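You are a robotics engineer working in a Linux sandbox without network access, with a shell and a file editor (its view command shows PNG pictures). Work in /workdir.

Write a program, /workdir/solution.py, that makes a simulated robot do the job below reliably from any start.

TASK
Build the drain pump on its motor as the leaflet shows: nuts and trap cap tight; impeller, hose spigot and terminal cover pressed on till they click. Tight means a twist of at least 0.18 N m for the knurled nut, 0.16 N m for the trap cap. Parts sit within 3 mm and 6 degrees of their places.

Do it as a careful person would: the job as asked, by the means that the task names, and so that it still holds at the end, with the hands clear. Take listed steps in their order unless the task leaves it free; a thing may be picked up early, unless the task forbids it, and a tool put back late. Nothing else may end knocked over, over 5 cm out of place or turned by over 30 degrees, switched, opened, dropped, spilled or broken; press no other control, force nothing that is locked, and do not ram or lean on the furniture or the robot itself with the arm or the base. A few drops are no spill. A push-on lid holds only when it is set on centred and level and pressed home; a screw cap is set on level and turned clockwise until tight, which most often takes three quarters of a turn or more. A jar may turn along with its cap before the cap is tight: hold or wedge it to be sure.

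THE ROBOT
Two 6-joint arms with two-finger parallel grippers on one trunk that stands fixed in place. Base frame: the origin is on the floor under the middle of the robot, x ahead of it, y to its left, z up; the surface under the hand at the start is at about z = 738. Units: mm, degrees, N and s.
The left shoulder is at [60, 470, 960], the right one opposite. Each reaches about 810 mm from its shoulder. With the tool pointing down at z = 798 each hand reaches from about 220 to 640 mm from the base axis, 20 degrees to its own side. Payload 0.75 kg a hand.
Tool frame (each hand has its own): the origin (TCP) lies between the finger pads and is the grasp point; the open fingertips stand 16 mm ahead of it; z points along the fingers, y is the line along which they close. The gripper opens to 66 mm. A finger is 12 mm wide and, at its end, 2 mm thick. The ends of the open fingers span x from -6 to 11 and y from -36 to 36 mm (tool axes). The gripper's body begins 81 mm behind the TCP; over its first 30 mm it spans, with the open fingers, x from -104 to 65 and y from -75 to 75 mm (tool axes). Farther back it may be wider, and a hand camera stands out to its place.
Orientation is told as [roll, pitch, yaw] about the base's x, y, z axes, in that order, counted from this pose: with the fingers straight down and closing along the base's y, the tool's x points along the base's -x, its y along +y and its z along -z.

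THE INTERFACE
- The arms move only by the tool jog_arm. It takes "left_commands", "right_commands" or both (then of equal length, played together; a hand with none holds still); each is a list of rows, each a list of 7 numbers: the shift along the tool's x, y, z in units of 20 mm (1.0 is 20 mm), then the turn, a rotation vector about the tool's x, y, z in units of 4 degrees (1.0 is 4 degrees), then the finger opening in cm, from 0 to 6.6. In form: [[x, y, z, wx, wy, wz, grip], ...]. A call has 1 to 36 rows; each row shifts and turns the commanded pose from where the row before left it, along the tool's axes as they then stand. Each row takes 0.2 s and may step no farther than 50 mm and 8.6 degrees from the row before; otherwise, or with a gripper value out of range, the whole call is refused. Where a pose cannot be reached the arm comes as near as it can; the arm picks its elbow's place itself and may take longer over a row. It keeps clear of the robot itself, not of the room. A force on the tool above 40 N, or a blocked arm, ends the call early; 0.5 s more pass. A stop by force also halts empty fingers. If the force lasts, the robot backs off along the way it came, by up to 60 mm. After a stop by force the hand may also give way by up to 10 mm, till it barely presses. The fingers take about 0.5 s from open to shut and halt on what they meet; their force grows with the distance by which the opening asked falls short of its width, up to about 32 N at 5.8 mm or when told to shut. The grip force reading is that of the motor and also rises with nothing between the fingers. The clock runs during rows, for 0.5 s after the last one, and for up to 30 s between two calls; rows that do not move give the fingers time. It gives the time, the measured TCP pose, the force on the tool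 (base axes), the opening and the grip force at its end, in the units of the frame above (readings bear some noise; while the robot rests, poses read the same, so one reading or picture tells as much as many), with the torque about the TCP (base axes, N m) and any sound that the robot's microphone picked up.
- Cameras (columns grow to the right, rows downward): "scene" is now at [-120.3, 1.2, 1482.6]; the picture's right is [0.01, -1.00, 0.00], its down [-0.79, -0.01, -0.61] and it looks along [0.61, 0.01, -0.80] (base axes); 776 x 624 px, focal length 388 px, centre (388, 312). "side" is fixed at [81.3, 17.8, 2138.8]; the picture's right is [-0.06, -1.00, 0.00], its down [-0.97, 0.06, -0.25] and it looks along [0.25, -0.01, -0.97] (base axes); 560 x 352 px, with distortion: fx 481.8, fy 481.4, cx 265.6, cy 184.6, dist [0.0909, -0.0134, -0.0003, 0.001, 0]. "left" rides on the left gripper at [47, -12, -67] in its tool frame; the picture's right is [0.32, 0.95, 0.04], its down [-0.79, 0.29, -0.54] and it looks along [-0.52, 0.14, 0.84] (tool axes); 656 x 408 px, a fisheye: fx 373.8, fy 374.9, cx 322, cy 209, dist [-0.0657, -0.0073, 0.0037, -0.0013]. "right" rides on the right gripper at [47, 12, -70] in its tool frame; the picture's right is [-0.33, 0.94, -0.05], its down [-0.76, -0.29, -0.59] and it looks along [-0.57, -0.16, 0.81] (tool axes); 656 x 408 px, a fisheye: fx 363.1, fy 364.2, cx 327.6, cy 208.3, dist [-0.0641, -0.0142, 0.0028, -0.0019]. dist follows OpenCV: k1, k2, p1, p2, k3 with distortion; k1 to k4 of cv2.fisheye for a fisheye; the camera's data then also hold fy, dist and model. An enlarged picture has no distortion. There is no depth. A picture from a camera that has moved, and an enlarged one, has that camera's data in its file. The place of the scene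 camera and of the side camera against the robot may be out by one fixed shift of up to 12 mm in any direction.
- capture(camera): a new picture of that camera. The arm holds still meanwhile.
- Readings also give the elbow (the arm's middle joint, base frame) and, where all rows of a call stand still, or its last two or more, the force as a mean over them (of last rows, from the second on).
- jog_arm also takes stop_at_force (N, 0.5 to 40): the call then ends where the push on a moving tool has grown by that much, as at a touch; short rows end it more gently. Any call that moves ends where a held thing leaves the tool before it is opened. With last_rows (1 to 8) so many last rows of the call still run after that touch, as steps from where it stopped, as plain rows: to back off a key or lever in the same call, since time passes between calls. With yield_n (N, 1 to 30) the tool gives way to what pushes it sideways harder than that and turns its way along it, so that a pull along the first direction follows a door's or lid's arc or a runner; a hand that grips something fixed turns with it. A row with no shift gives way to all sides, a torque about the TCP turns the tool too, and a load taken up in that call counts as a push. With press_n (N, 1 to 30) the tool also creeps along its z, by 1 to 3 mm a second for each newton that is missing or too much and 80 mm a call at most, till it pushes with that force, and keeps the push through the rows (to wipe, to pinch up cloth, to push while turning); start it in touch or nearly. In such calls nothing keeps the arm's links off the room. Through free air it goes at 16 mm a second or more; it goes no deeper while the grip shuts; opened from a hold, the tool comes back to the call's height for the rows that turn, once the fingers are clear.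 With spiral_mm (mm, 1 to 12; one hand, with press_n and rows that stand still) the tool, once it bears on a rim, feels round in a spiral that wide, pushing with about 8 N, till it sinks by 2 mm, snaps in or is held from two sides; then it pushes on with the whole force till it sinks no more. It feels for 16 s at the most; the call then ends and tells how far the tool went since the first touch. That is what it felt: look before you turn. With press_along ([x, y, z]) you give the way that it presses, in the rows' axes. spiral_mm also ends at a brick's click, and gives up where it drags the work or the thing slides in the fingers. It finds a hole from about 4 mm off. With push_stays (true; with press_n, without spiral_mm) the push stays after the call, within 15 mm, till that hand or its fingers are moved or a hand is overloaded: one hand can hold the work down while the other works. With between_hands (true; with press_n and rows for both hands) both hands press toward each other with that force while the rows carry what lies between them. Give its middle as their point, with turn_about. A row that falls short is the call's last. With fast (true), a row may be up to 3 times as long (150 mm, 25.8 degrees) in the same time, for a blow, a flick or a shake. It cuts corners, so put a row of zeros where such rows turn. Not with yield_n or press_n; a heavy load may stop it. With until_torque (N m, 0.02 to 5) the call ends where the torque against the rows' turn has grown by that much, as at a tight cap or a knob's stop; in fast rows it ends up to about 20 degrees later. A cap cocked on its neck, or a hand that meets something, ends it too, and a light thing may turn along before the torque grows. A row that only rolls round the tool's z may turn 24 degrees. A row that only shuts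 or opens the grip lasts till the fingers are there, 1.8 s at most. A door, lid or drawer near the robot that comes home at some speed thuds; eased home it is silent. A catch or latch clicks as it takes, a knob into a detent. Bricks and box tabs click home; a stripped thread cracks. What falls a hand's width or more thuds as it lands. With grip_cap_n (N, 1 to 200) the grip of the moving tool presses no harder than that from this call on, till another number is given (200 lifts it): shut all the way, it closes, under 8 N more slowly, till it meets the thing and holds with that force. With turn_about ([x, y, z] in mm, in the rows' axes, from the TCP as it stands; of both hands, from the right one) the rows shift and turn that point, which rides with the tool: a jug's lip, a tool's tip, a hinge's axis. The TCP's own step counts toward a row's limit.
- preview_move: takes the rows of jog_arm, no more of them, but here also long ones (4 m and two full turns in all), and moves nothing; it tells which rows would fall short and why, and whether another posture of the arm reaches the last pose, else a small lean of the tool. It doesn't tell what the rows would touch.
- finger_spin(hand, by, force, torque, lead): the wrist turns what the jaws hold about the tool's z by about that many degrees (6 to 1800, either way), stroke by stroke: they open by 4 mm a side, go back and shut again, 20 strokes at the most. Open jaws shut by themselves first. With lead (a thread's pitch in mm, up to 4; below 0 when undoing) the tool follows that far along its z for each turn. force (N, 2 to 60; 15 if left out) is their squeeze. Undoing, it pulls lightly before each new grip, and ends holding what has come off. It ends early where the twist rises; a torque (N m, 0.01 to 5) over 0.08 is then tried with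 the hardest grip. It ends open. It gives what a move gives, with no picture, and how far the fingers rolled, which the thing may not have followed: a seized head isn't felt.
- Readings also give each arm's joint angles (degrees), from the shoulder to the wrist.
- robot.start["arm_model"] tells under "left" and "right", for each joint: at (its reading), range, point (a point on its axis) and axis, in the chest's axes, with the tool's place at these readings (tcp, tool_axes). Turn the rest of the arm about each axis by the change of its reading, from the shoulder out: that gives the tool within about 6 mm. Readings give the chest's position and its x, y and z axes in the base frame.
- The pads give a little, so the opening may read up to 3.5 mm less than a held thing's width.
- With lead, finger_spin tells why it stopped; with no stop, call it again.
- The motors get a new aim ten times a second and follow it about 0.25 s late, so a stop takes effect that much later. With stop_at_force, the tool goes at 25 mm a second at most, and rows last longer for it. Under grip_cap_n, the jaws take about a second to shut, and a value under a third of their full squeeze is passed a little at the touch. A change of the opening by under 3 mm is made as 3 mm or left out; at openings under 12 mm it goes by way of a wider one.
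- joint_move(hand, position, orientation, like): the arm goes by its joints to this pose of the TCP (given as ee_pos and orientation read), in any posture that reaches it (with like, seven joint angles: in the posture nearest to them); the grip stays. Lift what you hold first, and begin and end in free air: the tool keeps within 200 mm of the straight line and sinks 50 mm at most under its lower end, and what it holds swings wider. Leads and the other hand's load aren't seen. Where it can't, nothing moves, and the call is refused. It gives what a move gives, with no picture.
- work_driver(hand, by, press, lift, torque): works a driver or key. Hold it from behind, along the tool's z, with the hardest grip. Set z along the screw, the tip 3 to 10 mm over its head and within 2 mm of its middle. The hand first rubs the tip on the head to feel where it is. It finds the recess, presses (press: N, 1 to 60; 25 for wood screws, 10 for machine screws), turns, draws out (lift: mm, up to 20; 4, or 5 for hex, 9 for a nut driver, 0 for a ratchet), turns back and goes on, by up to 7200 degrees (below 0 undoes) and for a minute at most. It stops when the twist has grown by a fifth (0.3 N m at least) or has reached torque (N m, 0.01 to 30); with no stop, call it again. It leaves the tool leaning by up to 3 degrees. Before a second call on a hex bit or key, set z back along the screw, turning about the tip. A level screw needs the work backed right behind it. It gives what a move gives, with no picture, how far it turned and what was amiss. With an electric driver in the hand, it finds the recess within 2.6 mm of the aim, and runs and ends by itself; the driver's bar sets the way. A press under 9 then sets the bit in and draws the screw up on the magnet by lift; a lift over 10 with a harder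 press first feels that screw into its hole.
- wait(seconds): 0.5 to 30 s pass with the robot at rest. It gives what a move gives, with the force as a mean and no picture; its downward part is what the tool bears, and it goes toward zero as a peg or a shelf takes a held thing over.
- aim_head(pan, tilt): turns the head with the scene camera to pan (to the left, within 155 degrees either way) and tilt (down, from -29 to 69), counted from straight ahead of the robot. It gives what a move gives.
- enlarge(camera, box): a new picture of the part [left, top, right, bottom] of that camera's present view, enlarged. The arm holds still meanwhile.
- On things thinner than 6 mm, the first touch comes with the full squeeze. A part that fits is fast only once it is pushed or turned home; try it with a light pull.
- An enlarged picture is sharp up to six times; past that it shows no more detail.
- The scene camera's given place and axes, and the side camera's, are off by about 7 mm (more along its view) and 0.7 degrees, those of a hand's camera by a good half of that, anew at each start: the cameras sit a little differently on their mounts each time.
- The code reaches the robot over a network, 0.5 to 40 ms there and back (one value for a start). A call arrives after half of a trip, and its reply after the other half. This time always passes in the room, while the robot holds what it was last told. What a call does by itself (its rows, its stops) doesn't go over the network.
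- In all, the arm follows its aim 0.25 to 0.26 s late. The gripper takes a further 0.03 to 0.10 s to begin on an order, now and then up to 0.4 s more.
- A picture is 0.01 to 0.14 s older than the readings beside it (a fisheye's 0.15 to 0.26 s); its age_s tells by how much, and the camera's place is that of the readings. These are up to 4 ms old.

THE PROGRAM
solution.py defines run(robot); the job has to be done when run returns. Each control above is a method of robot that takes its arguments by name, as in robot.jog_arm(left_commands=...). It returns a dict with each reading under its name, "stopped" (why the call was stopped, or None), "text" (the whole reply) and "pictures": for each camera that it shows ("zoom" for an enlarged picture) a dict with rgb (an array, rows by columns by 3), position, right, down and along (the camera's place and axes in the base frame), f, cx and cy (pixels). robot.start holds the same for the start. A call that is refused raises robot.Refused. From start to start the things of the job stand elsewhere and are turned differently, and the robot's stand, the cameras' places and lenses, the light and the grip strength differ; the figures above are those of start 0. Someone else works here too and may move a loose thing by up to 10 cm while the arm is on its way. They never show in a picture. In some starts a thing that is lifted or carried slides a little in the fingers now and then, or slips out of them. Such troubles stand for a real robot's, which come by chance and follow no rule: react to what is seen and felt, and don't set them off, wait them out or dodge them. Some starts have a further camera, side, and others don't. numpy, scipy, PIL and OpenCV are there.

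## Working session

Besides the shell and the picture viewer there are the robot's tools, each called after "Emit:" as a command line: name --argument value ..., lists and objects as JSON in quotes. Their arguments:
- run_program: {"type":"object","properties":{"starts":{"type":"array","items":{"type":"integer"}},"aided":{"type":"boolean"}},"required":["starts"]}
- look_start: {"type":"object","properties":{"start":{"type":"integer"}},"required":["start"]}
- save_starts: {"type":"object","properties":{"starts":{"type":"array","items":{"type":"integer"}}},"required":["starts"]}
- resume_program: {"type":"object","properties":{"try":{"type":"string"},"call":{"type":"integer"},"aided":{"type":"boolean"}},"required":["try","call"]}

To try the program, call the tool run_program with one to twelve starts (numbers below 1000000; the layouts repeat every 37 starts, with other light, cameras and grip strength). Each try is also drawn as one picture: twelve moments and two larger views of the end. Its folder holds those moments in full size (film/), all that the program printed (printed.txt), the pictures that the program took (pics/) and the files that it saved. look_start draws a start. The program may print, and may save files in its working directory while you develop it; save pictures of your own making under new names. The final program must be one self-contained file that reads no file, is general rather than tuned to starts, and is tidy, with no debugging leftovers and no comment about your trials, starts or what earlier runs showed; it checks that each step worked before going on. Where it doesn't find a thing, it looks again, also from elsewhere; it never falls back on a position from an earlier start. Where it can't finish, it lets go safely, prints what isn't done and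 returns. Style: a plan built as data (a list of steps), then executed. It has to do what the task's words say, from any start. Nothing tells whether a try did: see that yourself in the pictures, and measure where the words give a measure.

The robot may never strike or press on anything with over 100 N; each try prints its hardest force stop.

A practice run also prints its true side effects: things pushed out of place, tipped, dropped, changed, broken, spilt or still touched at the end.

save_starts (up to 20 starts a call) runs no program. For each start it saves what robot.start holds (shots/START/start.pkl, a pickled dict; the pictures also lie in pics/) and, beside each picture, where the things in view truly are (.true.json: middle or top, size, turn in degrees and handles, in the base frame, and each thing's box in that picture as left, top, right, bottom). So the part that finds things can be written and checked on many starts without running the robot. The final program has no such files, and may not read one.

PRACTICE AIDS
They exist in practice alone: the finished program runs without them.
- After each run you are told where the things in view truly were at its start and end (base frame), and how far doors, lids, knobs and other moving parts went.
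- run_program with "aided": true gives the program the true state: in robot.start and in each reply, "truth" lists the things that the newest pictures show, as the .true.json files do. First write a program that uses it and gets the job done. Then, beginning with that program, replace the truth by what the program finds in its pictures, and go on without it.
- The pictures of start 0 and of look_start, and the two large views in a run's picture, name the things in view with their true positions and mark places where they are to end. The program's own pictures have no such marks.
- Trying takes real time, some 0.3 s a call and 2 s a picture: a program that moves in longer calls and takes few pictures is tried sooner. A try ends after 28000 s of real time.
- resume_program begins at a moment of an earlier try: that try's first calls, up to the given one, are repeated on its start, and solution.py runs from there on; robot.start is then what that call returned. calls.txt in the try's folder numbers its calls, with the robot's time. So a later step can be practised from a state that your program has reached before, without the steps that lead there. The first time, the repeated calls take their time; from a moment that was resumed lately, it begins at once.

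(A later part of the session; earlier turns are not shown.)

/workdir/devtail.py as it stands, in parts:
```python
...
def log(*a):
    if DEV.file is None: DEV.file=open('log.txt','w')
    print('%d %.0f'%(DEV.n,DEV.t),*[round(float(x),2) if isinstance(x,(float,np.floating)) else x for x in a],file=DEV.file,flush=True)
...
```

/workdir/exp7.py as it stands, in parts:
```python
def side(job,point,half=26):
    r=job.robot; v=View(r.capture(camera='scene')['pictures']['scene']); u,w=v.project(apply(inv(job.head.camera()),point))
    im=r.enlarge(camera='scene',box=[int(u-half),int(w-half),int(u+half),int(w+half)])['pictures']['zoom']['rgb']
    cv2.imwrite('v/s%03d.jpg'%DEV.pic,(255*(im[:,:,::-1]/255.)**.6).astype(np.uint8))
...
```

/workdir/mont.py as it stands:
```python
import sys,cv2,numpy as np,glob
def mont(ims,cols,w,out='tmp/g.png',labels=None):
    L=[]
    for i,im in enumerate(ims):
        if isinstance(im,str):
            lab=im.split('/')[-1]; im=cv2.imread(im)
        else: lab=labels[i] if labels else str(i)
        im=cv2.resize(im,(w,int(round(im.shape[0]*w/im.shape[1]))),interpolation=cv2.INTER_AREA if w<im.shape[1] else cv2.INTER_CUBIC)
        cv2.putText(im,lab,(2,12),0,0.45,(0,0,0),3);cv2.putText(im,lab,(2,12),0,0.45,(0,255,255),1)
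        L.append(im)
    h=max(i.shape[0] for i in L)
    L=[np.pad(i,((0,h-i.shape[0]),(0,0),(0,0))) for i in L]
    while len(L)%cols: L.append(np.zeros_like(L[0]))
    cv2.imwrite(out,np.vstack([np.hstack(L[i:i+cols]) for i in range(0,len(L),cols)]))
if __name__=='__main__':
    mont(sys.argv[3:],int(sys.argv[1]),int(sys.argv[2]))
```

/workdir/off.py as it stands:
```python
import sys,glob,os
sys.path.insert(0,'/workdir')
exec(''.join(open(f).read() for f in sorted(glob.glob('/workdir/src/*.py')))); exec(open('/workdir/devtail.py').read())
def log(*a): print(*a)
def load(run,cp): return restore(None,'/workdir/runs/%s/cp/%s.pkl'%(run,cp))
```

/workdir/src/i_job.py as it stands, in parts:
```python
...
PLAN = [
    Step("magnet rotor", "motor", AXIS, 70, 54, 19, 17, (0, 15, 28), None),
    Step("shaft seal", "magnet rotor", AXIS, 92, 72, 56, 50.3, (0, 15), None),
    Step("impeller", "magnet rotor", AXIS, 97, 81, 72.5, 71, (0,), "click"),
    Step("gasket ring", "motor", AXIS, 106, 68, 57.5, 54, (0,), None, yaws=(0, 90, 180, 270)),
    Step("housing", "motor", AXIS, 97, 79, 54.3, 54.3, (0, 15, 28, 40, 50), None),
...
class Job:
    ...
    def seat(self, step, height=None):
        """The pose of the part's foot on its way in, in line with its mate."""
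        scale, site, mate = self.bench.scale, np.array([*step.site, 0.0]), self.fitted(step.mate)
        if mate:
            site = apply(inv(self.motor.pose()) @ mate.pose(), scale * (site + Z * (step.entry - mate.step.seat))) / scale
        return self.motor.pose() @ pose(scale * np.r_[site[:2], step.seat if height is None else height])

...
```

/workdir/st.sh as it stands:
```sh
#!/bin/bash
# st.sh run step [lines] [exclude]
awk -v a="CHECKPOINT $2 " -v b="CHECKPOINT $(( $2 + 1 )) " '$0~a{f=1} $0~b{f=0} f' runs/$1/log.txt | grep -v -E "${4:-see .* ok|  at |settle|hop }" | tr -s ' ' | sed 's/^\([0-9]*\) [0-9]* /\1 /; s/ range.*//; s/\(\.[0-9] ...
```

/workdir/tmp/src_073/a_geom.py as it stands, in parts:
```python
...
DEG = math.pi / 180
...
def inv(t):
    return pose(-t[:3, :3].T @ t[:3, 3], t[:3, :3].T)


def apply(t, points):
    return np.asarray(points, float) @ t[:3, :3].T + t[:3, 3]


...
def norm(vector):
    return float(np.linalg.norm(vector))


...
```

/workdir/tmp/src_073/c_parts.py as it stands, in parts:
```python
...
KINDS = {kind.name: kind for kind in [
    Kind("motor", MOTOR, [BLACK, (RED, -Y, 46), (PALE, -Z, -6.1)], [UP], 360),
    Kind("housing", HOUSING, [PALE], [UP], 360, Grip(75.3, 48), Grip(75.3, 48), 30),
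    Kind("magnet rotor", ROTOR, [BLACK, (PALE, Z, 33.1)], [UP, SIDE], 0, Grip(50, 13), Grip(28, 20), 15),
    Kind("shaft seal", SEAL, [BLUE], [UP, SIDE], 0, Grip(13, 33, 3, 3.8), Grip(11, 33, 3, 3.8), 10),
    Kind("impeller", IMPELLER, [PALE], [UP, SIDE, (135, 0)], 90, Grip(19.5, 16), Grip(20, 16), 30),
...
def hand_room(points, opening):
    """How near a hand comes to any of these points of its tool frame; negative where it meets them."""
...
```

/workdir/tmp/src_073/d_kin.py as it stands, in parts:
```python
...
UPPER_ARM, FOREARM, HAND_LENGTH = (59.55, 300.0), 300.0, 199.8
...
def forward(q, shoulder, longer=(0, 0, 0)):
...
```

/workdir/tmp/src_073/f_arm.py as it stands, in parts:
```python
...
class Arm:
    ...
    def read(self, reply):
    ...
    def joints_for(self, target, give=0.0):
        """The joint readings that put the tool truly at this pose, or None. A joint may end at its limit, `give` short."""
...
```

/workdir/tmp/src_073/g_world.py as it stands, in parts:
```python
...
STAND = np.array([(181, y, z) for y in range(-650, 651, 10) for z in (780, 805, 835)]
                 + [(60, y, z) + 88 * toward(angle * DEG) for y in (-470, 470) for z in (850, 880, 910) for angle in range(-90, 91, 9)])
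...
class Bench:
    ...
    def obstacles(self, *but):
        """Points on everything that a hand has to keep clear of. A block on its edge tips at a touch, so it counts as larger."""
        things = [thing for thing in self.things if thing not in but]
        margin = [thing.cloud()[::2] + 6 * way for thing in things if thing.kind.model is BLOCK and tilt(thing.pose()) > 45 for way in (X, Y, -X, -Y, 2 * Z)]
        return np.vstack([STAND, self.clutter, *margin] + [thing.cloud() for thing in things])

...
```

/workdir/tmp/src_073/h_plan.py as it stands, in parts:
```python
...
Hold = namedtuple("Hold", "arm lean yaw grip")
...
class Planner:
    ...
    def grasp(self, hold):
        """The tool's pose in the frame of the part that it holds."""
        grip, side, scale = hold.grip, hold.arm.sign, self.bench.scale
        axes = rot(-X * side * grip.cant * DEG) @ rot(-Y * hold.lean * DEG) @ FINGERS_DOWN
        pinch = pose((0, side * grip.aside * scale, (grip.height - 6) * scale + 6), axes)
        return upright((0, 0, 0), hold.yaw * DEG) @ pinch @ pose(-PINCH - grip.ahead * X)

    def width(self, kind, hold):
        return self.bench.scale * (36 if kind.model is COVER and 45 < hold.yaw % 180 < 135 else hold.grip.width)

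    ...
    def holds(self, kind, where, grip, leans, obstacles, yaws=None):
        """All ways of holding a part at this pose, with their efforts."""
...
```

Emit:
run_program --starts '[80,82,83,84,85,86,87]' --aided true

```text
start 80: the program ran to its end; ended at 1349 s after 1020 calls; force stops 0; side effects: none; picture: runs/075_start80/film.png
truly, at the start (base frame, mm): pump motor middle [382.0, 10.0, 803.0], turned 169.0 degrees; magnet rotor middle [521.0, -95.0, 778.0], turned -30.0 degrees; shaft seal middle [447.0, -246.0, 754.0]; gasket ring middle [615.0, 355.0, 751.0]; pump housing middle [463.0, 221.0, 784.0], turned -46.0 degrees; check valve middle [351.0, -326.0, 760.0], turned 54.0 degrees; coin strainer middle [499.0, -30.0, 767.0], turned -5.0 degrees; impeller middle [505.0, 449.0, 758.0], turned 161.0 degrees; knurled nut middle [566.0, -322.0, 755.0], turned -19.0 degrees; knurled nut middle [259.0, -291.0, 755.0], turned -43.0 degrees; knurled nut middle [280.0, -192.0, 755.0], turned 178.0 degrees; hose spigot middle [285.0, -402.0, 763.0], turned 70.0 degrees; trap cap middle [422.0, 404.0, 761.0], turned -127.0 degrees; terminal cover middle [359.0, -261.0, 757.0], turned 92.0 degrees; rotor block middle [321.0, 194.0, 776.0], turned 83.0 degrees; leaflet middle [748.0, -19.0, 890.0], turned -104.0 degrees
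truly, at the end (base frame, mm): pump motor middle [315.0, -101.0, 803.0], turned 173.0 degrees; magnet rotor middle [314.0, -113.0, 794.0], turned 21.0 degrees; shaft seal middle [315.0, -113.0, 803.0]; gasket ring middle [314.0, -113.0, 804.0]; pump housing middle [307.0, -126.0, 837.0], turned 173.0 degrees; check valve middle [258.0, -136.0, 850.0], turned 1.0 degrees; coin strainer middle [314.0, -114.0, 866.0], turned -43.0 degrees; impeller middle [314.0, -113.0, 826.0], turned 126.0 degrees; knurled nut middle [270.0, -74.0, 855.0], turned 151.0 degrees; knurled nut middle [365.0, -86.0, 855.0], turned -129.0 degrees; knurled nut middle [306.0, -172.0, 855.0], turned -51.0 degrees; hose spigot middle [257.0, -136.0, 863.0], turned -101.0 degrees; trap cap middle [314.0, -114.0, 877.0], turned 72.0 degrees; terminal cover middle [322.0, -43.0, 802.0], turned 173.0 degrees; rotor block middle [321.0, 194.0, 776.0], turned 83.0 degrees
The pump is built.

start 82: the program ran to its end; ended at 1410 s after 1078 calls; force stops 0; side effects: none; picture: runs/075_start82/film.png
truly, at the start (base frame, mm): pump motor middle [454.0, -77.0, 800.0], turned 14.0 degrees; magnet rotor middle [326.0, 16.0, 777.0], turned -54.0 degrees; shaft seal middle [312.0, -24.0, 754.0]; gasket ring middle [610.0, 303.0, 751.0]; pump housing middle [476.0, 107.0, 782.0], turned -115.0 degrees; check valve middle [232.0, -267.0, 759.0], turned -57.0 degrees; coin strainer middle [618.0, -354.0, 766.0], turned 12.0 degrees; impeller middle [324.0, 423.0, 757.0], turned 105.0 degrees; knurled nut middle [344.0, -293.0, 754.0], turned -7.0 degrees; knurled nut middle [475.0, -410.0, 754.0], turned -30.0 degrees; knurled nut middle [392.0, -519.0, 754.0], turned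 166.0 degrees; hose spigot middle [302.0, -383.0, 762.0], turned -90.0 degrees; trap cap middle [471.0, -254.0, 760.0], turned -1.0 degrees; terminal cover middle [575.0, -193.0, 756.0], turned 65.0 degrees; rotor block middle [368.0, 159.0, 756.0], turned -136.0 degrees
truly, at the end (base frame, mm): pump motor middle [413.0, -147.0, 800.0], turned 44.0 degrees; magnet rotor middle [405.0, -138.0, 792.0], turned -84.0 degrees; shaft seal middle [406.0, -140.0, 800.0]; gasket ring middle [405.0, -138.0, 801.0]; pump housing middle [401.0, -126.0, 833.0], turned 45.0 degrees; check valve middle [422.0, -84.0, 845.0], turned -163.0 degrees; coin strainer middle [405.0, -139.0, 861.0], turned 86.0 degrees; impeller middle [405.0, -138.0, 823.0], turned 90.0 degrees; knurled nut middle [395.0, -194.0, 849.0], turned 17.0 degrees; knurled nut middle [366.0, -99.0, 849.0], turned 56.0 degrees; knurled nut middle [460.0, -130.0, 849.0], turned 175.0 degrees; hose spigot middle [422.0, -83.0, 857.0], turned -4.0 degrees; trap cap middle [405.0, -139.0, 871.0], turned 17.0 degrees; terminal cover middle [452.0, -187.0, 799.0], turned 46.0 degrees
Trouble: the gasket ring is not where it was.
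Trouble: the left arm was stopped in row 2 (left hand): the held thing left the tool; the commanded pose is now the measured one.
The pump is built.

start 83: the program ran to its end; ended at 2026 s after 1556 calls; force stops 3, the hardest at 49 N; side effects: none; picture: runs/075_start83/film.png
truly, at the start (base frame, mm): pump motor middle [426.0, -41.0, 789.0], turned -93.0 degrees; magnet rotor middle [396.0, 230.0, 765.0], turned -138.0 degrees; shaft seal middle [296.0, 420.0, 742.0]; gasket ring middle [435.0, 402.0, 739.0]; pump housing middle [490.0, 173.0, 771.0], turned -7.0 degrees; check valve middle [310.0, 19.0, 747.0], turned -77.0 degrees; coin strainer middle [315.0, -353.0, 754.0], turned -161.0 degrees; impeller middle [317.0, -415.0, 745.0], turned -141.0 degrees; knurled nut middle [558.0, -189.0, 743.0], turned 113.0 degrees; knurled nut middle [367.0, 260.0, 743.0], turned -93.0 degrees; knurled nut middle [550.0, -328.0, 743.0], turned -21.0 degrees; hose spigot middle [490.0, -397.0, 751.0], turned 49.0 degrees; trap cap middle [464.0, -197.0, 749.0], turned -131.0 degrees; terminal cover middle [378.0, -201.0, 744.0], turned 60.0 degrees; rotor block middle [355.0, 154.0, 744.0], turned -55.0 degrees; leaflet middle [772.0, 81.0, 867.0], turned -83.0 degrees
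truly, at the end (base frame, mm): pump motor middle [388.0, -111.0, 789.0], turned -112.0 degrees; magnet rotor middle [399.0, -115.0, 780.0], turned -127.0 degrees; shaft seal middle [397.0, -116.0, 789.0]; gasket ring middle [399.0, -115.0, 790.0]; pump housing middle [408.0, -125.0, 821.0], turned -112.0 degrees; check valve middle [404.0, -174.0, 834.0], turned -129.0 degrees; coin strainer middle [399.0, -115.0, 850.0], turned -87.0 degrees; impeller middle [399.0, -115.0, 811.0], turned -153.0 degrees; knurled nut middle [352.0, -146.0, 838.0], turned 84.0 degrees; knurled nut middle [386.0, -61.0, 838.0], turned -84.0 degrees; knurled nut middle [451.0, -137.0, 838.0], turned 98.0 degrees; hose spigot middle [404.0, -174.0, 846.0], turned 8.0 degrees; trap cap middle [399.0, -116.0, 860.0], turned 48.0 degrees; terminal cover middle [358.0, -94.0, 788.0], turned -112.0 degrees
Trouble: the gasket ring is not on its seat.
Trouble: the gasket ring is not on its seat.
Trouble: the knurled nut is not where it was.
Trouble: the terminal cover does not go in.
Trouble: the terminal cover does not click.
Trouble: the right arm was stopped in row 5 (right hand): the force on the tool passed its limit at 40 N (the readings are from after the stop); the commanded pose is now the measured one.
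Trouble: the terminal cover does not show on its seat.
Trouble: no way to move the terminal cover.
Trouble: the terminal cover is not where it was.
Trouble: the right arm was stopped in row 5 (right hand): the force on the tool passed its limit at 49 N (the readings are from after the stop); the commanded pose is now the measured one.
Giving up: too many attempts have failed.
Not fitted: terminal cover

start 84: the program ran to its end; ended at 1402 s after 1050 calls; force stops 0; side effects: none; picture: runs/075_start84/film.png
truly, at the start (base frame, mm): pump motor middle [493.0, 59.0, 800.0], turned 85.0 degrees; magnet rotor middle [389.0, 615.0, 774.0], turned -77.0 degrees; shaft seal middle [286.0, 569.0, 749.0]; gasket ring middle [567.0, 473.0, 744.0]; pump housing middle [537.0, 327.0, 780.0], turned 94.0 degrees; check valve middle [339.0, 462.0, 754.0], turned -115.0 degrees; coin strainer middle [348.0, -236.0, 761.0], turned -136.0 degrees; impeller middle [584.0, 200.0, 752.0], turned 10.0 degrees; knurled nut middle [443.0, 210.0, 749.0], turned -63.0 degrees; knurled nut middle [326.0, 92.0, 749.0], turned -79.0 degrees; knurled nut middle [330.0, 14.0, 749.0], turned 24.0 degrees; hose spigot middle [519.0, -92.0, 758.0], turned 142.0 degrees; trap cap middle [378.0, -114.0, 756.0], turned -101.0 degrees; terminal cover middle [416.0, -188.0, 751.0], turned -10.0 degrees; rotor block middle [370.0, 314.0, 751.0], turned -44.0 degrees
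truly, at the end (base frame, mm): pump motor middle [409.0, 134.0, 800.0], turned 98.0 degrees; magnet rotor middle [396.0, 132.0, 790.0], turned -130.0 degrees; shaft seal middle [395.0, 132.0, 800.0]; gasket ring middle [398.0, 131.0, 800.0]; pump housing middle [383.0, 135.0, 835.0], turned 98.0 degrees; check valve middle [359.0, 183.0, 849.0], turned -166.0 degrees; coin strainer middle [397.0, 131.0, 866.0], turned 157.0 degrees; impeller middle [396.0, 132.0, 824.0], turned 52.0 degrees; knurled nut middle [439.0, 87.0, 854.0], turned -85.0 degrees; knurled nut middle [424.0, 187.0, 854.0], turned -129.0 degrees; knurled nut middle [335.0, 123.0, 854.0], turned 137.0 degrees; hose spigot middle [359.0, 182.0, 862.0], turned 24.0 degrees; trap cap middle [397.0, 131.0, 877.0], turned 73.0 degrees; terminal cover middle [470.0, 143.0, 798.0], turned -82.0 degrees; rotor block middle [370.0, 314.0, 751.0], turned -44.0 degrees
Trouble: the knurled nut is not where it was.
The pump is built.

start 85: the program ran to its end; ended at 1598 s after 1214 calls; force stops 0; side effects: none; picture: runs/075_start85/film.png
truly, at the start (base frame, mm): pump motor middle [497.0, 7.0, 792.0], turned -15.0 degrees; magnet rotor middle [269.0, 163.0, 765.0], turned -166.0 degrees; shaft seal middle [333.0, 71.0, 739.0]; gasket ring middle [510.0, 427.0, 735.0]; pump housing middle [493.0, 241.0, 771.0], turned 178.0 degrees; check valve middle [324.0, -220.0, 745.0], turned -144.0 degrees; coin strainer middle [347.0, -88.0, 752.0], turned 25.0 degrees; impeller middle [571.0, -221.0, 743.0], turned -168.0 degrees; knurled nut middle [306.0, 150.0, 739.0], turned -115.0 degrees; knurled nut middle [319.0, -138.0, 739.0], turned -96.0 degrees; knurled nut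 middle [418.0, 466.0, 739.0], turned -78.0 degrees; hose spigot middle [457.0, -321.0, 748.0], turned -89.0 degrees; trap cap middle [414.0, -176.0, 746.0], turned 113.0 degrees; terminal cover middle [498.0, -190.0, 741.0], turned 144.0 degrees; rotor block middle [356.0, 269.0, 741.0], turned -114.0 degrees
truly, at the end (base frame, mm): pump motor middle [382.0, 131.0, 792.0], turned -23.0 degrees; magnet rotor middle [387.0, 143.0, 782.0], turned -165.0 degrees; shaft seal middle [389.0, 145.0, 792.0]; gasket ring middle [387.0, 144.0, 792.0]; pump housing middle [397.0, 153.0, 829.0], turned -23.0 degrees; check valve middle [452.0, 150.0, 843.0], turned -167.0 degrees; coin strainer middle [386.0, 144.0, 861.0], turned 77.0 degrees; impeller middle [387.0, 143.0, 817.0], turned -163.0 degrees; knurled nut middle [422.0, 89.0, 848.0], turned 35.0 degrees; knurled nut middle [325.0, 130.0, 848.0], turned -111.0 degrees; knurled nut middle [412.0, 202.0, 848.0], turned -138.0 degrees; hose spigot middle [452.0, 149.0, 857.0], turned 5.0 degrees; trap cap middle [386.0, 143.0, 872.0], turned -8.0 degrees; terminal cover middle [358.0, 73.0, 791.0], turned 157.0 degrees; rotor block middle [358.0, 283.0, 741.0], turned -110.0 degrees
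Trouble: the knurled nut is not where it was.
Trouble: the motor is not where it was.
The pump is built.

start 86: the program ran to its end; ended at 1420 s after 1050 calls; force stops 0; side effects: none; picture: runs/075_start86/film.png
truly, at the start (base frame, mm): pump motor middle [407.0, -17.0, 795.0], turned 127.0 degrees; magnet rotor middle [546.0, 68.0, 772.0], turned 76.0 degrees; shaft seal middle [423.0, -200.0, 749.0]; gasket ring middle [296.0, 398.0, 746.0]; pump housing middle [520.0, 243.0, 777.0], turned 50.0 degrees; check valve middle [326.0, 291.0, 754.0], turned -4.0 degrees; coin strainer middle [550.0, 1.0, 761.0], turned -90.0 degrees; impeller middle [653.0, -216.0, 752.0], turned -101.0 degrees; knurled nut middle [542.0, -212.0, 749.0], turned 8.0 degrees; knurled nut middle [595.0, -83.0, 749.0], turned -80.0 degrees; knurled nut middle [485.0, 363.0, 749.0], turned -160.0 degrees; hose spigot middle [453.0, -306.0, 757.0], turned -78.0 degrees; trap cap middle [400.0, -381.0, 755.0], turned 140.0 degrees; terminal cover middle [538.0, -290.0, 751.0], turned 134.0 degrees; rotor block middle [375.0, 181.0, 751.0], turned -29.0 degrees
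truly, at the end (base frame, mm): pump motor middle [355.0, -69.0, 795.0], turned 110.0 degrees; magnet rotor middle [343.0, -73.0, 787.0], turned 36.0 degrees; shaft seal middle [343.0, -74.0, 795.0]; gasket ring middle [343.0, -73.0, 796.0]; pump housing middle [331.0, -73.0, 827.0], turned 111.0 degrees; check valve middle [301.0, -36.0, 839.0], turned 107.0 degrees; coin strainer middle [344.0, -73.0, 855.0], turned -86.0 degrees; impeller middle [343.0, -73.0, 817.0], turned 64.0 degrees; knurled nut middle [291.0, -92.0, 844.0], turned -164.0 degrees; knurled nut middle [389.0, -105.0, 844.0], turned 166.0 degrees; knurled nut middle [358.0, -19.0, 844.0], turned 20.0 degrees; hose spigot middle [300.0, -35.0, 851.0], turned 20.0 degrees; trap cap middle [344.0, -73.0, 865.0], turned -3.0 degrees; terminal cover middle [406.0, -50.0, 794.0], turned 110.0 degrees
Trouble: the check valve is not where it was.
The pump is built.

start 87: the program ran to its end; ended at 1574 s after 1148 calls; force stops 0; side effects: none; picture: runs/075_start87/film.png
truly, at the start (base frame, mm): pump motor middle [469.0, 41.0, 792.0], turned -90.0 degrees; magnet rotor middle [366.0, 414.0, 765.0], turned -29.0 degrees; shaft seal middle [677.0, -326.0, 739.0]; gasket ring middle [469.0, 336.0, 735.0]; pump housing middle [607.0, 229.0, 771.0], turned -70.0 degrees; check valve middle [511.0, -153.0, 745.0], turned -59.0 degrees; coin strainer middle [277.0, -315.0, 752.0], turned -170.0 degrees; impeller middle [438.0, -139.0, 743.0], turned 115.0 degrees; knurled nut middle [363.0, -122.0, 739.0], turned 161.0 degrees; knurled nut middle [365.0, 147.0, 739.0], turned 137.0 degrees; knurled nut middle [372.0, -334.0, 739.0], turned 131.0 degrees; hose spigot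 middle [424.0, -244.0, 748.0], turned 145.0 degrees; trap cap middle [613.0, -94.0, 746.0], turned -126.0 degrees; terminal cover middle [453.0, 553.0, 742.0], turned 136.0 degrees; rotor block middle [400.0, 231.0, 763.0], turned -78.0 degrees
truly, at the end (base frame, mm): pump motor middle [382.0, -93.0, 792.0], turned -107.0 degrees; magnet rotor middle [394.0, -96.0, 782.0], turned 30.0 degrees; shaft seal middle [396.0, -96.0, 792.0]; gasket ring middle [394.0, -95.0, 792.0]; pump housing middle [406.0, -106.0, 828.0], turned -107.0 degrees; check valve middle [408.0, -160.0, 842.0], turned -91.0 degrees; coin strainer middle [395.0, -96.0, 860.0], turned -81.0 degrees; impeller middle [394.0, -96.0, 816.0], turned -151.0 degrees; knurled nut middle [455.0, -115.0, 847.0], turned 148.0 degrees; knurled nut middle [375.0, -36.0, 847.0], turned -59.0 degrees; knurled nut middle [345.0, -135.0, 847.0], turned -154.0 degrees; hose spigot middle [407.0, -160.0, 855.0], turned 88.0 degrees; trap cap middle [395.0, -96.0, 871.0], turned -100.0 degrees; terminal cover middle [322.0, -74.0, 790.0], turned 74.0 degrees; rotor block middle [400.0, 231.0, 763.0], turned -78.0 degrees
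Trouble: the terminal cover does not go in.
The pump is built.
```

```bash
cd /workdir && ./st.sh 075_start83 12 400 'settle|see .* ok| at |yellow|stops so far|see .* NO' | awk '/lowered/{if(++k%3!=1)next} /held/{if(++h%2)next} {print}' | cut -c1-110 | head -90
```

```text
1187 CHECKPOINT 12 call 1187
1187 take terminal cover right -20 270 (14, 22, 3.0, 0, 0, 0)
1194 width 33.3 33.7 22.4
1202 held [-3. 0.3 21.7] [ 27.7 0.0 -50.1]
1204 lowered [-1.2 0.4 7.4] 6.61
1212 lowered [-1.6 0.8 7.0] 6.23
1218 held [-1.9 0.4 20.1] [ 28.4 -1.0 -49.7]
1224 lowered [-0.2 0.8 7.9] 7.15
1239 lowered [-1.0 1.1 7.8] 6.99
1245 held [-1.6 0.3 19.6] [ 28.3 -0.8 -49.8 ]
1251 lowered [-4.7 2.2 8.2] 7.47
1268 lowered [-4.1 3.5 8.4 ] 7.59
1272 TROUBLE the terminal cover does not go in
1291 found terminal cover 1.4 [ 511.6 -245.0 743.8] 0.0
1296 take terminal cover right 20 90 (14, 22, 3.0, 0, 0, 0)
1303 width 33.0 33.7 22.5
1307 held [ 8.1 -0.2 19.6] [-20.8 0.9 -53.3]
1321 lowered [-2.5 0.9 12.7] 12.38
1327 held [16.4 0.6 2.1] [-38.4 2.1 -42.4]
1333 lowered [-3.1 1.9 6.3] 5.48
1336 push 4 [-2.1 20.3 7.7] [5.0, 5.2, 22.6] 7.87
1337 push 6 [-2.1 20.2 7.5] [5.8, 7.4, 26.8] 7.74
1338 push 8 [-2.2 20.2 7.4] [5.1, 3.6, 31.0] 7.63
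1339 push 10 [-2.1 20.4 7.2] [7.8, 7.5, 35.7] 7.56
1340 TROUBLE the terminal cover does not click
1341 MOVED terminal cover [346.0, -101.0, 789.0] tilt 72 by 21.2
1362 seated False [-0.0 -0.0 7. ] 0.17
1366 seated True [-1.2 3.5 3.1] 9.98
1366 mend terminal cover [-1.2 3.5 3.1] 90
1366 take terminal cover right 20 90.0 (14, 22, 3.0, 0, 0, 0)
1402 seated False [ 0.2 -0.6 5.0] 14.96
1406 seated False [-0.3 -0.6 5.0] 14.85
1455 TROUBLE the terminal cover does not show on its seat
1456 MOVED terminal cover [352.0, -98.0, 788.0] tilt 81 by 26.3
1477 seated False [-0. 0. -0.] 0.19
1481 seated True [-5.3 3.1 3.3] 20.33
1481 TROUBLE no way to move the terminal cover
1482 MOVED terminal cover [352.0, -98.0, 788.0] tilt 81 by 18.25
1503 seated False [ 0.5 -0.3 5.0] 15.09
1507 seated True [-4.9 3.5 3.2] 17.13
1507 mend terminal cover [-4.9 3.5 3.2] 90
1507 take terminal cover right 20 90.0 (14, 22, 3.0, 0, 0, 0)
1511 TROUBLE the terminal cover is not where it was
1512 MOVED terminal cover [352.0, -98.0, 788.0] tilt 81 by 18.18
1533 seated True [-4.2 20.5 1.9 ] 19.0
1537 seated False [-0. 0. -0.] 0.19
1537 mend terminal cover [-0. 0. -0.] 90
1537 take terminal cover right 20 90.0 (14, 22, 3.0, 0, 0, 0)
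```

```bash
cd /workdir && for d in runs/0{68,71,73,75}_start*; do awk -v d=${d#runs/} '/CHECKPOINT 12/{f=1} f&&/take terminal/&&!n{t=$6" "$7" "$8} f&&/held/&&!n{h=$0; sub(/.*held/,"",h)} f&&/lowered/{n++; if(n==1){l=$0; sub(/.*lowered/,"",l)}} END{if(f)print d,t,"n",n,l,h}' $d/log.txt | tr -s ' '; done
```

```text
068_start19 right -20 90 n 1 [ 0.36 -0.05 1.93] 0.77 [-1.15 -0.2 22.23] [ 19.17 0.63 -53.99]
068_start38 right 12 270 n 1 [ 0.16 -0.75 2.38] 1.18 [ 4. -0.05 22.02] [-12.41 1.19 -55.92]
068_start43 right 12 270 n 1 [0.26 0.19 2.52] 1.27 [ 4.7 -0.08 22.7 ] [-10.33 0.92 -56.35]
068_start45 right 20 270 n 1 [-0.15 -0.03 2.49] 1.35 [ 6.07 0.12 20.66] [-20.44 -0.1 -53.53]
068_start47 left 20 90 n 5 [-0.67 -2.48 6.89] 5.39 [ 3.61 -0.14 18.34] [-19.91 -0.17 -53.73]
068_start54 left 20 270 n 1 [-0.43 0.26 2.32] 0.97 [ 4.68 0.18 19.43] [-17.82 -0.76 -54.45]
071_start15 right -20 270 n 8 [-0.49 0.6 7.21] 5.92 [-6.4 0.49 20.7 ] [ 28.69 -0.97 -49.59]
071_start39 right 20 90 n 12 [ 0.8 -1.02 7.87] 5.95 [ 9.05 0.11 25.95] [-19.64 0.09 -53.82]
071_start50 left 20 270 n 7 [1.06 0.67 7.34] 5.68 [ 8.22 0.15 22.89] [-21.01 -0.7 -53.3 ]
071_start53 right 20 90 n 2 [ 0.86 -0.08 2.65] 1.55 [ 1.98 -1.33 15.31] [-30.01 0.63 -48.8 ]
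071_start56 right -20 90 n 3 [ 0.07 -0.82 4.07] 3.07 [-1.68 -0.52 21.23] [ 24.9 2.06 -51.56]
073_start41 left 20 270 n 1 [ 0.55 -0.37 2.61] 1.36 [ 8.47 -0.2 24.4 ] [-20.57 0.06 -53.48]
073_start74 right -20 270 n 3 [-0.04 -0.79 7.2 ] 5.81 [-1.1 -0.15 19.96] [ 23.81 -0.32 -52.11]
073_start75 right 12 270 n 2 [0.39 0.06 3.01] 1.84 [ 4.48 -0.08 21.95] [-12.59 0.93 -55.89]
073_start76 right 20 90 n 2 [-0.21 -0.15 3.68] 2.09 [ 7.48 0.02 23.12] [-19.6 0.7 -53.84]
073_start79 right 20 270 n 8 [-0.61 -1.63 7.38] 5.83 [ 6.85 0.24 23.82] [-20.86 -0.49 -53.36]
073_start81 right 20 270 n 4 [-0.82 2.99 6.69] 5.43 [ 7.04 0.17 22.56] [-19.25 0.07 -53.96]
075_start80 right -20 270 n 4 [ 0.39 -0.36 7.1 ] 5.92 [-1.28 0.06 21.75] [ 19.98 0.03 -53.7 ]
075_start82 right -20 270 n 9 [ 0.72 -0.52 9.13] 8.49 [-0.19 -0.77 21.87] [ 24.74 2.82 -51.6 ]
075_start83 right -20 270 n 24 [-1.22 0.41 7.44] 6.61 [-3. 0.34 21.78] [ 27.73 0.06 -50.14]
075_start84 left 20 90 n 1 [-0.28 -0.65 2.21] 0.85 [ 5.7 -0.37 19.51] [-20.07 0.27 -53.67]
075_start85 right 20 270 n 1 [-0.34 0.5 2.76] 1.31 [10.07 0.13 24.44] [-20.04 -0.02 -53.68]
075_start86 right -12 270 n 7 [ 0.5 -0.82 6.88] 6.11 [ 2.78 0.17 23.17] [ 11.81 -0.32 -56.07]
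075_start87 left -20 270 n 19 [1.76 0.04 8.32] 6.55 [-1.82 -0.14 23.51] [ 26.93 -0.6 -50.57]
```

```bash
cd /workdir; for d in 071_start15 075_start82 075_start87; do ./st.sh $d 12 9 'see |yellow|width|CHECK' | cut -c1-70 | tr '\n' ';'; echo; done; awk '$1>=1187&&$1<=1206||$1>=1296&&$1<=1335' runs/075_start83/log.txt | grep -v -E 'yellow|housing' | tr -s ' ' | sed 's/ range.*//' | cut -c1-100
```

```text
1153 take terminal cover right -20 270 (14, 22, 3.0, 0, 0, 0);1158 settle 1 [0.8 0.3 0.4 ] [ 0. -0.0 0.0 0. 0.0 -0.0];1159 at [ 0.8 -0.2 0.4];1159 settle 0 [-0.9 0.1 -0.1] [ 0. -0.0 0.0 0. 0.0 -0.0];1165 held [-6.0 0.6 20.6] [ 27.7 -1.5 -50.1];1166 settle 1 [-0.3 0.0 0.1] [ 0.0 0. 0.0 -0.3 -0. 0.2];1168 held [-6.4 0.4 20.7 ] [ 28.6 -0.9 -49.5];1172 settle 3 [-0. -0.6 -0.2] [ 0.0 0.0 -0.2 -0.2 0.4 -0.1];1173 lowered [-0.4 0.6 7.2] 5.92;
1003 take terminal cover right 28 0 (12, 22, 3.0, 0, 0, 0);1008 settle 1 [ 0.1 -0.5 -1.4] [ 0.0 -0.1 0.0 0.0 -0.0 -0.0];1009 at [ 0.2 0.1 -0.5 ];1009 settle 0 [-0.3 -0.3 0.3] [ 0.0 -0.1 0.0 0.0 -0.0 -0.0];1014 taken 0 1.0;1017 held [ 7.7 0.0 20.3] [-27. -0.1 -50.5];1018 settle 1 [-0.0 -0.8 -0.4] [ 0.0 -0.0 0.0 0. -0.0 0.0];1022 take terminal cover right -20 270 (14, 22, 3.0, 0, 0, 0);1027 settle 1 [-0.4 -0.4 -1.6] [ 0.0 -0.0 -0.0 0.0 0.0 -0.0];
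982 take terminal cover left -20 270 (14, 22, 3.0, 0, 0, 0);989 settle 1 [ 0.6 -0.1 0.1] [ 0.1 -0.0 -0.0 -0.0 0.0 0.0];990 at [-1.2 -0.6 -0.8];990 settle 0 [1.5 0.6 0.3] [ 0.1 -0.0 -0.0 -0.0 0.0 0.0];996 held [-1.5 -0.3 23.9] [ 25.6 -0.1 -51.2];997 settle 1 [-0.5 0.6 -1.3] [ 0.0 -0.0 0.0 0.1 -0.0 -0.0];999 held [-1.8 -0.1 23.5] [ 26.9 -0.6 -50.5];1000 settle 0 [-0.3 -0.3 0.5] [ 0.0 -0.0 0.0 0.1 -0.0 -0.0];1001 lowered [1.7 0.0 8.3] 6.55;
1187 1553 see 163 motor ok 0.76 428 [ 0.1 0.2 0.1 0.1 0. -0. ]
1187 1553 see 163 trap cap ok 0.85 333 [ 0.3 -0.1 -0.4 -1.3 -2.2 -0. ]
1187 1553 seated True [0.13 0.14 0.82] 1.1
1187 1553 TRUTH trap cap [ 1.2 -1.1 0.1] tilt 0 yaw 55.0 motor [380.0, -115.0] -106.0
1187 1553 CHECKPOINT 12 call 1187
1187 1553 take terminal cover right -20 270 (14, 22, 3.0, 0, 0, 0)
1191 1562 see 164 terminal cover ok 0.67 387 [0.1 0.8 1.6 0.8 1.5 0.6]
1192 1563 settle 1 [ 0.79 0.37 -0.33] [ 0.03 -0.01 -0. -0.06 0.08 -0. ]
1193 1565 at [-0.35 -0.47 0.04]
1193 1565 settle 0 [ 0.34 -0.52 -0.16] [ 0.03 -0.01 -0. -0.06 0.08 -0. ]
1194 1566 width 33.3 33.78 22.4
1199 1579 see 165 terminal cover ok 0.86 99 [ 0.4 -3.2 -0.2 -9.4 0.1 -0.1]
1199 1579 held [-2.87 0.32 21.93] [ 27.06 0.15 -50.5 ]
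1199 1579 see 165 motor ok 0.78 455 [-0.2 -0.1 -0.2 -0.2 -0.1 0. ]
1200 1581 settle 1 [-0.11 0.04 -0.23] [ 0.04 -0.01 0.02 -0.22 0.03 0.07]
1202 1582 see 166 terminal cover ok 0.88 101 [ 0. -0.2 0.1 -0.9 -0.2 0.1]
1202 1582 held [-3. 0.34 21.78] [ 27.73 0.06 -50.14]
1202 1582 see 166 motor ok 0.8 443 [ 0.2 0.5 0.2 0.2 -0.1 -0.1]
1203 1584 settle 0 [ 0.1 -0.22 -0.61] [ 0.04 -0.01 0.02 -0.22 0.03 0.07]
1204 1585 lowered [-1.22 0.41 7.44] 6.61
1205 1586 lowered [-1.41 0.35 7.34] 6.5
1206 1587 lowered [-0.98 0.23 6.79] 5.95
1296 1706 see 173 motor ok 0.8 611 [ 0.1 0.2 0.1 0.2 0. -0. ]
1296 1706 take terminal cover right 20 90 (14, 22, 3.0, 0, 0, 0)
1300 1713 see 174 terminal cover ok 0.44 391 [-2.1 2.4 -0.1 -2.3 -0.5 1.3]
1301 1715 settle 1 [ 0.29 -0.31 -1.02] [ 0.09 -0.01 0.07 -0.04 -0.03 0.11]
1302 1716 at [0.81 1.01 0.93]
1302 1716 settle 0 [-1.01 -0.57 -1.16] [ 0.09 -0.01 0.07 -0.04 -0.03 0.11]
1303 1718 width 33.0 33.78 22.5
1307 1728 see 175 terminal cover ok 0.53 161 [ 0.3 -1.6 1.9 -1.4 -1. -0.3]
1307 1728 held [ 8.14 -0.29 19.64] [-20.82 0.97 -53.37]
1307 1728 see 175 motor ok 0.81 636 [-0.5 0.3 0.4 0.5 -0. 0.1]
1308 1730 settle 1 [-0.44 0.24 -0.63] [ 0.04 -0.06 0.2 -0.22 -0.1 0.09]
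1310 1731 see 176 terminal cover ok 0.55 195 [ 0. -4.9 3.1 -8.4 1.1 1.6]
1310 1731 held [10.65 -0.46 16.65] [-28.16 0.34 -49.9 ]
1310 1731 see 176 motor ok 0.81 661 [ 0.2 0. 0.4 0.3 -0.1 -0. ]
1320 1749 settle 8 [1.15 0.43 3.91] [ 0.2 0.7 0.57 0.7 -0.7 0.32]
1321 1750 lowered [-2.52 0.98 12.79] 12.38
1322 1751 lowered [-2.98 1.14 12.58] 12.18
1323 1752 lowered [-3.24 1.26 10.49] 9.91
1327 1755 see 177 terminal cover NO 0.24 209 [ 0.9 -1.8 0.5 0.7 -0.9 -0.6]
1327 1755 see 177 terminal cover ok 0.36 190 [ -1.2 -13.5 10.9 -12.7 -2.3 -2.7]
1327 1755 held [16.41 0.62 2.11] [-38.44 2.19 -42.43]
1327 1755 see 177 motor ok 0.72 537 [-0.1 0.6 0.2 0.5 -0.1 0.1]
1332 1764 settle 5 [ 0.31 -0.2 -0.9 ] [ 0.2 0.68 0.26 0.7 -0.64 0.42]
1333 1766 lowered [-3.13 1.93 6.38] 5.48
1334 1767 lowered [-3.71 2.5 5.48] 4.44
1335 1768 lowered [-2.43 2.82 2.99] 1.61
```

```bash
cd /workdir && cat > tmp/tc.py <<'E'
exec(open('/workdir/off.py').read())
step=PLAN[12]; kind=KINDS[step.part]
for run in sys.argv[1:]:
    job=load(run,12); seat=job.seat(step)
    ob=job.bench.obstacles(*[t for t in job.bench.things if not t.step and t is not job.motor])
    ob=ob[(np.hypot(*(ob - seat[:3, 3])[:, :2].T) > 34) & (ob[:, 2] > seat[2, 3] + kind.pinch.height)]
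    H=job.planner.holds(kind,seat,kind.pinch,(0,6,12,20,28,-6,-12,-20,-28),ob)
    print(run,' '.join('%s%d/%d:%.1f(%d)'%(h.arm.side[0],h.lean,h.yaw,e,hand_room(apply(inv(seat@job.planner.grasp(h)),ob),job.planner.width(kind,h))) for h,e in sorted(H.items(),key=lambda x:x[1])))
E
python tmp/tc.py 075_start83 075_start87 075_start82 075_start85 073_start79;  awk '$1>=1207&&$1<=1272' runs/075_start83/log.txt | grep -E 'settle|motor' | tr -s ' ' | sed 's/ range.*//' | cut -c1-100; python - <<'E'
import glob,json,collections
C=collections.Counter()
for f in glob.glob('/workdir/shots/*/pics/*scene*.true.json'):
    T=json.load(open(f)); T=T if isinstance(T,list) else T.get('things')
    for t in T: C[t['name'],round((t.get('tilt') or 0)/45)]+=1
print(sorted(C.items()))
E
```

```text
075_start83 l28/90:2.4(25) r28/90:2.6(25) r20/90:2.7(17) l20/90:3.3(17) r-20/270:3.8(15) r12/90:4.0(8) r-12/270:6.5(5) l-20/270:9.6(15) r6/90:14.2(2)
075_start87 l28/90:1.7(30) l20/90:2.0(20) r28/90:2.3(30) r20/90:2.3(20) r-20/270:3.2(15) l-20/270:3.4(15) r12/90:3.4(10) l12/90:3.9(10) r-12/270:8.1(4) r6/90:9.6(3) l-12/270:9.8(4)
075_start82 r-28/270:1.6(27) r-20/270:2.3(16) r28/90:2.7(25) r20/90:2.9(17) r12/90:4.3(8) r-12/270:5.4(5) r6/90:13.5(2)
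075_start85 l-28/270:1.5(29) r28/90:1.8(30) r20/90:1.9(20) l-20/270:2.2(15) l28/90:3.3(30) l20/90:3.5(20) r12/90:3.7(10) l12/90:4.5(10) l-12/270:7.9(3) l6/90:10.5(3)
073_start79 l28/90:1.8(29) l20/90:2.0(20) l-28/270:2.5(28) l12/90:3.1(10) r-20/270:3.6(15) l-20/270:3.7(15) r20/90:7.0(20) r12/90:7.2(10) l6/90:10.0(3) r-12/270:12.3(2) r6/90:13.5(3) l-12/270:13.7(2)
1210 1590 see 167 motor ok 0.81 548 [-0.1 0. 0.3 0.1 0. 0.1]
1211 1592 settle 1 [ 0.19 -0.15 0.25] [ 0.05 0.01 0.01 -0.2 0.04 -0.01]
1218 1598 see 168 motor ok 0.79 547 [-0.4 -0. 0.1 0.1 0. 0. ]
1223 1607 settle 5 [ 0.35 -0.17 0.55] [ 0.02 0.15 0.15 0.31 -0.07 -0.11]
1230 1613 see 169 motor ok 0.79 515 [ 0.1 0. 0. 0.1 0. -0.1]
1238 1627 settle 7 [0.51 0.4 0.71] [ 0.07 0.65 0.35 0.7 -0.1 -0.1 ]
1245 1633 see 170 motor ok 0.8 497 [-0.2 -0. 0.2 0. 0. 0.1]
1250 1642 settle 4 [0.73 0.49 0.3 ] [ 0.03 0.7 0.61 0.7 -0.43 -0.1 ]
1257 1648 see 171 motor ok 0.79 459 [ 0.1 0.2 0.2 0.1 -0.1 -0.1]
1267 1665 settle 8 [3.27 2.43 3.93] [ 0.13 0.7 0.7 0.7 -0.4 0.03]
[(('check valve', 0), 20), (('coin strainer', 0), 20), (('gasket ring', 0), 20), (('hose spigot', 2), 20), (('impeller', 0), 20), (('knurled nut', 0), 60), (('leaflet', 0), 4), (('magnet rotor', 0), 20), (('pump housing', 0), 20), (('pump motor', 0), 20), (('rotor block', 0), 13), (('rotor block', 2), 7), (('rubber mount', 0), 2), (('shaft seal', 0), 20), (('terminal cover', 0), 20), (('trap cap', 0), 20)]
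```

```bash
cd /workdir && cat > tmp/tc2.py <<'E'
exec(open('/workdir/off.py').read())
step=PLAN[12]; kind=KINDS[step.part]
for run,a in (('075_start83',1),('075_start87',0)):
    job=load(run,12); seat=job.seat(step); arm=job.arms[a]
    for lean in(-20,-28):
        tool=seat@job.planner.grasp(Hold(arm,lean,270,kind.pinch)); q=arm.joints_for(tool,.3)
        print(run,lean,q/DEG,hand_room(apply(inv(forward(q,arm.shoulder)),STAND),66),norm(tool[:3,3]-HAND_LENGTH*tool[:3,2]-arm.shoulder),apply(forward(q,arm.shoulder),np.array([(0,0,-200),(64,0,-92),(0,77,-110)])).round().tolist())
E
python tmp/tc2.py; ./st.sh 075_start87 12 400 'see |yellow|width|CHECK| at ' | awk '/lowered/{if(++k%3!=1)next} {print}' | cut -c1-80 | head -34;  ./st.sh 075_start82 12 400 'see |yellow|width|CHECK| at ' | awk '/lowered/{if(++k%3!=1)next} {print}' | cut -c1-80 | tail -n +10 | head -12
```

```text
075_start83 -20 [ 62.07  31.23 100.04 -22.98  48.23 -80.34] 20.55041576150231 434.55679433676556 [[262.0, -88.0, 988.0], [349.0, -122.0, 904.0], [259.0, -168.0, 901.0]]
075_start83 -28 [ 65.56  32.21 101.34 -34.06  49.52 -68.88] -0.6023209910111973 429.78690936188104 [[237.0, -80.0, 976.0], [334.0, -118.0, 905.0], [244.0, -165.0, 893.0]]
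075_start87 -20 [-70.24  52.67  57.16  18.64  58.47 118.85] 21.132164541421925 557.2136484507006 [[248.0, -54.0, 993.0], [341.0, -84.0, 914.0], [255.0, -138.0, 909.0]]
075_start87 -28 [-72.49  50.33  64.32  29.35  51.6  109.02] 1.944115986642828 541.1873641107279 [[223.0, -46.0, 981.0], [325.0, -79.0, 916.0], [240.0, -133.0, 902.0]]
982 take terminal cover left -20 270 (14, 22, 3.0, 0, 0, 0)
989 settle 1 [ 0.6 -0.1 0.1] [ 0.1 -0.0 -0.0 -0.0 0.0 0.0]
990 settle 0 [1.5 0.6 0.3] [ 0.1 -0.0 -0.0 -0.0 0.0 0.0]
996 held [-1.5 -0.3 23.9] [ 25.6 -0.1 -51.2]
997 settle 1 [-0.5 0.6 -1.3] [ 0.0 -0.0 0.0 0.1 -0.0 -0.0]
999 held [-1.8 -0.1 23.5] [ 26.9 -0.6 -50.5]
1000 settle 0 [-0.3 -0.3 0.5] [ 0.0 -0.0 0.0 0.1 -0.0 -0.0]
1001 lowered [1.7 0.0 8.3] 6.55
1007 held [-1.8 -0.2 23.4] [ 27.1 -0.4 -50.4]
1014 settle 6 [-0.6 -0.2 0.6] [ 0.1 0.5 0.1 -0.5 0.2 0.2]
1015 lowered [0.3 2.1 8.3] 6.52
1021 held [-1.0 0.5 23.0] [ 25.7 -1.8 -51.1]
1031 settle 8 [ 1.9 -0.9 5.2] [ 0.1 0.7 -0.0 -0.7 0.6 0.2]
1032 lowered [1.0 2.8 9. ] 7.16
1038 held [-0.9 0.5 23.1] [ 25.7 -1.3 -51.1]
1048 settle 8 [ 2.5 -0.3 4.0] [ 0.1 0.7 0.1 -0.7 0.5 0.1]
1049 lowered [2.5 3.4 8.8] 7.01
1055 held [-0.8 0.8 22.8] [ 25.9 -0.7 -51.1 ]
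1065 settle 8 [ 1.3 -0.8 5.7] [ 0.2 0.7 -0.1 -0.7 0.6 0.3]
1066 lowered [ 5.3 4.8 12.4] 10.34
1072 held [-0.9 0.5 23.0] [ 25.8 -1.1 -51.1]
1082 settle 8 [ 2.6 -1.6 4.4] [ 0.1 0.7 0.2 -0.7 0.4 0.3]
1083 lowered [-0.1 2.8 8.5] 6.76
1087 TROUBLE the terminal cover does not go in
1106 found terminal cover 1.5 [476.6 539.4 740.2] 0.0
1111 take terminal cover left 20 270 (14, 22, 3.0, 0, 0, 0)
1118 settle 1 [-0.4 -0.7 -1.5] [ 0.0 -0.0 0.0 -0.1 0.0 0.1]
1119 settle 0 [-0.9 0.7 -0.7] [ 0.0 -0.0 0.0 -0.1 0.0 0.1]
1124 held [ 9.6 -0.1 21.6] [-21.5 0.4 -53.0]
1125 settle 1 [-0.8 0.4 -2.6] [ 0.0 -0.0 -0.0 -0.0 0.0 0.1]
1127 held [ 9.3 -0.0 21.6 ] [-21.1 0.2 -53.2]
1130 settle 2 [ 0.0 -0.3 0.0] [ 0.0 0.1 -0.4 -0.0 0.2 0.2]
1131 lowered [-0.0 0.2 2.6] 1.18
1132 push 4 [ 0.0 4.1 16.3] [-1.5, 4.8, 12.8] 7.12
1033 held [ 0.1 -0.7 21.9] [ 23.9 2.1 -52. ]
1034 settle 1 [ 0.3 -0.8 -1.9] [ 0.0 -0.1 -0.0 0.0 0.0 -0.0]
1036 held [-0.1 -0.7 21.8] [ 24.7 2.8 -51.6 ]
1040 settle 3 [-0.3 -0.4 -0.0] [ 0.0 -0.1 0.1 0.0 -0.0 0.0]
1041 lowered [ 0.7 -0.5 9.1] 8.49
1047 held [-0.3 -0.9 21.8] [ 24.5 3.2 -51.6]
1049 settle 2 [ 0.2 -0.1 0.7] [ 0.0 -0.1 0.0 0.1 -0.0 -0.0]
1050 lowered [ 1.2 -0.5 8.2] 7.57
1056 held [-0.2 -0.9 21.7] [ 24.6 3.3 -51.6]
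1058 settle 2 [ 0.3 -0.4 -1. ] [ 0.0 -0.0 -0.1 -0.0 0.1 0.0]
1059 lowered [ 0.5 -0.6 8.3] 7.63
1062 push 4 [-0.2 -5.7 13.3] [-5.7, 0.0, 13.0] 7.54
```

```bash
cd /workdir && cat > vp.sh <<'E'
#!/bin/bash
# vp.sh run call -> overlay picture of that call
printf "runs/$1/v/%03d.jpg " $(grep "^$2 .* see " runs/$1/log.txt | awk '{print $4}' | head -1)
E
chmod +x vp.sh; python mont.py 3 520 $(./vp.sh 075_start83 1202; ./vp.sh 075_start87 999; ./vp.sh 075_start82 1036; ./vp.sh 071_start15 1168; ./vp.sh 075_start87 1127;  ./vp.sh 075_start83 1300)
```

```text
(no output)
```

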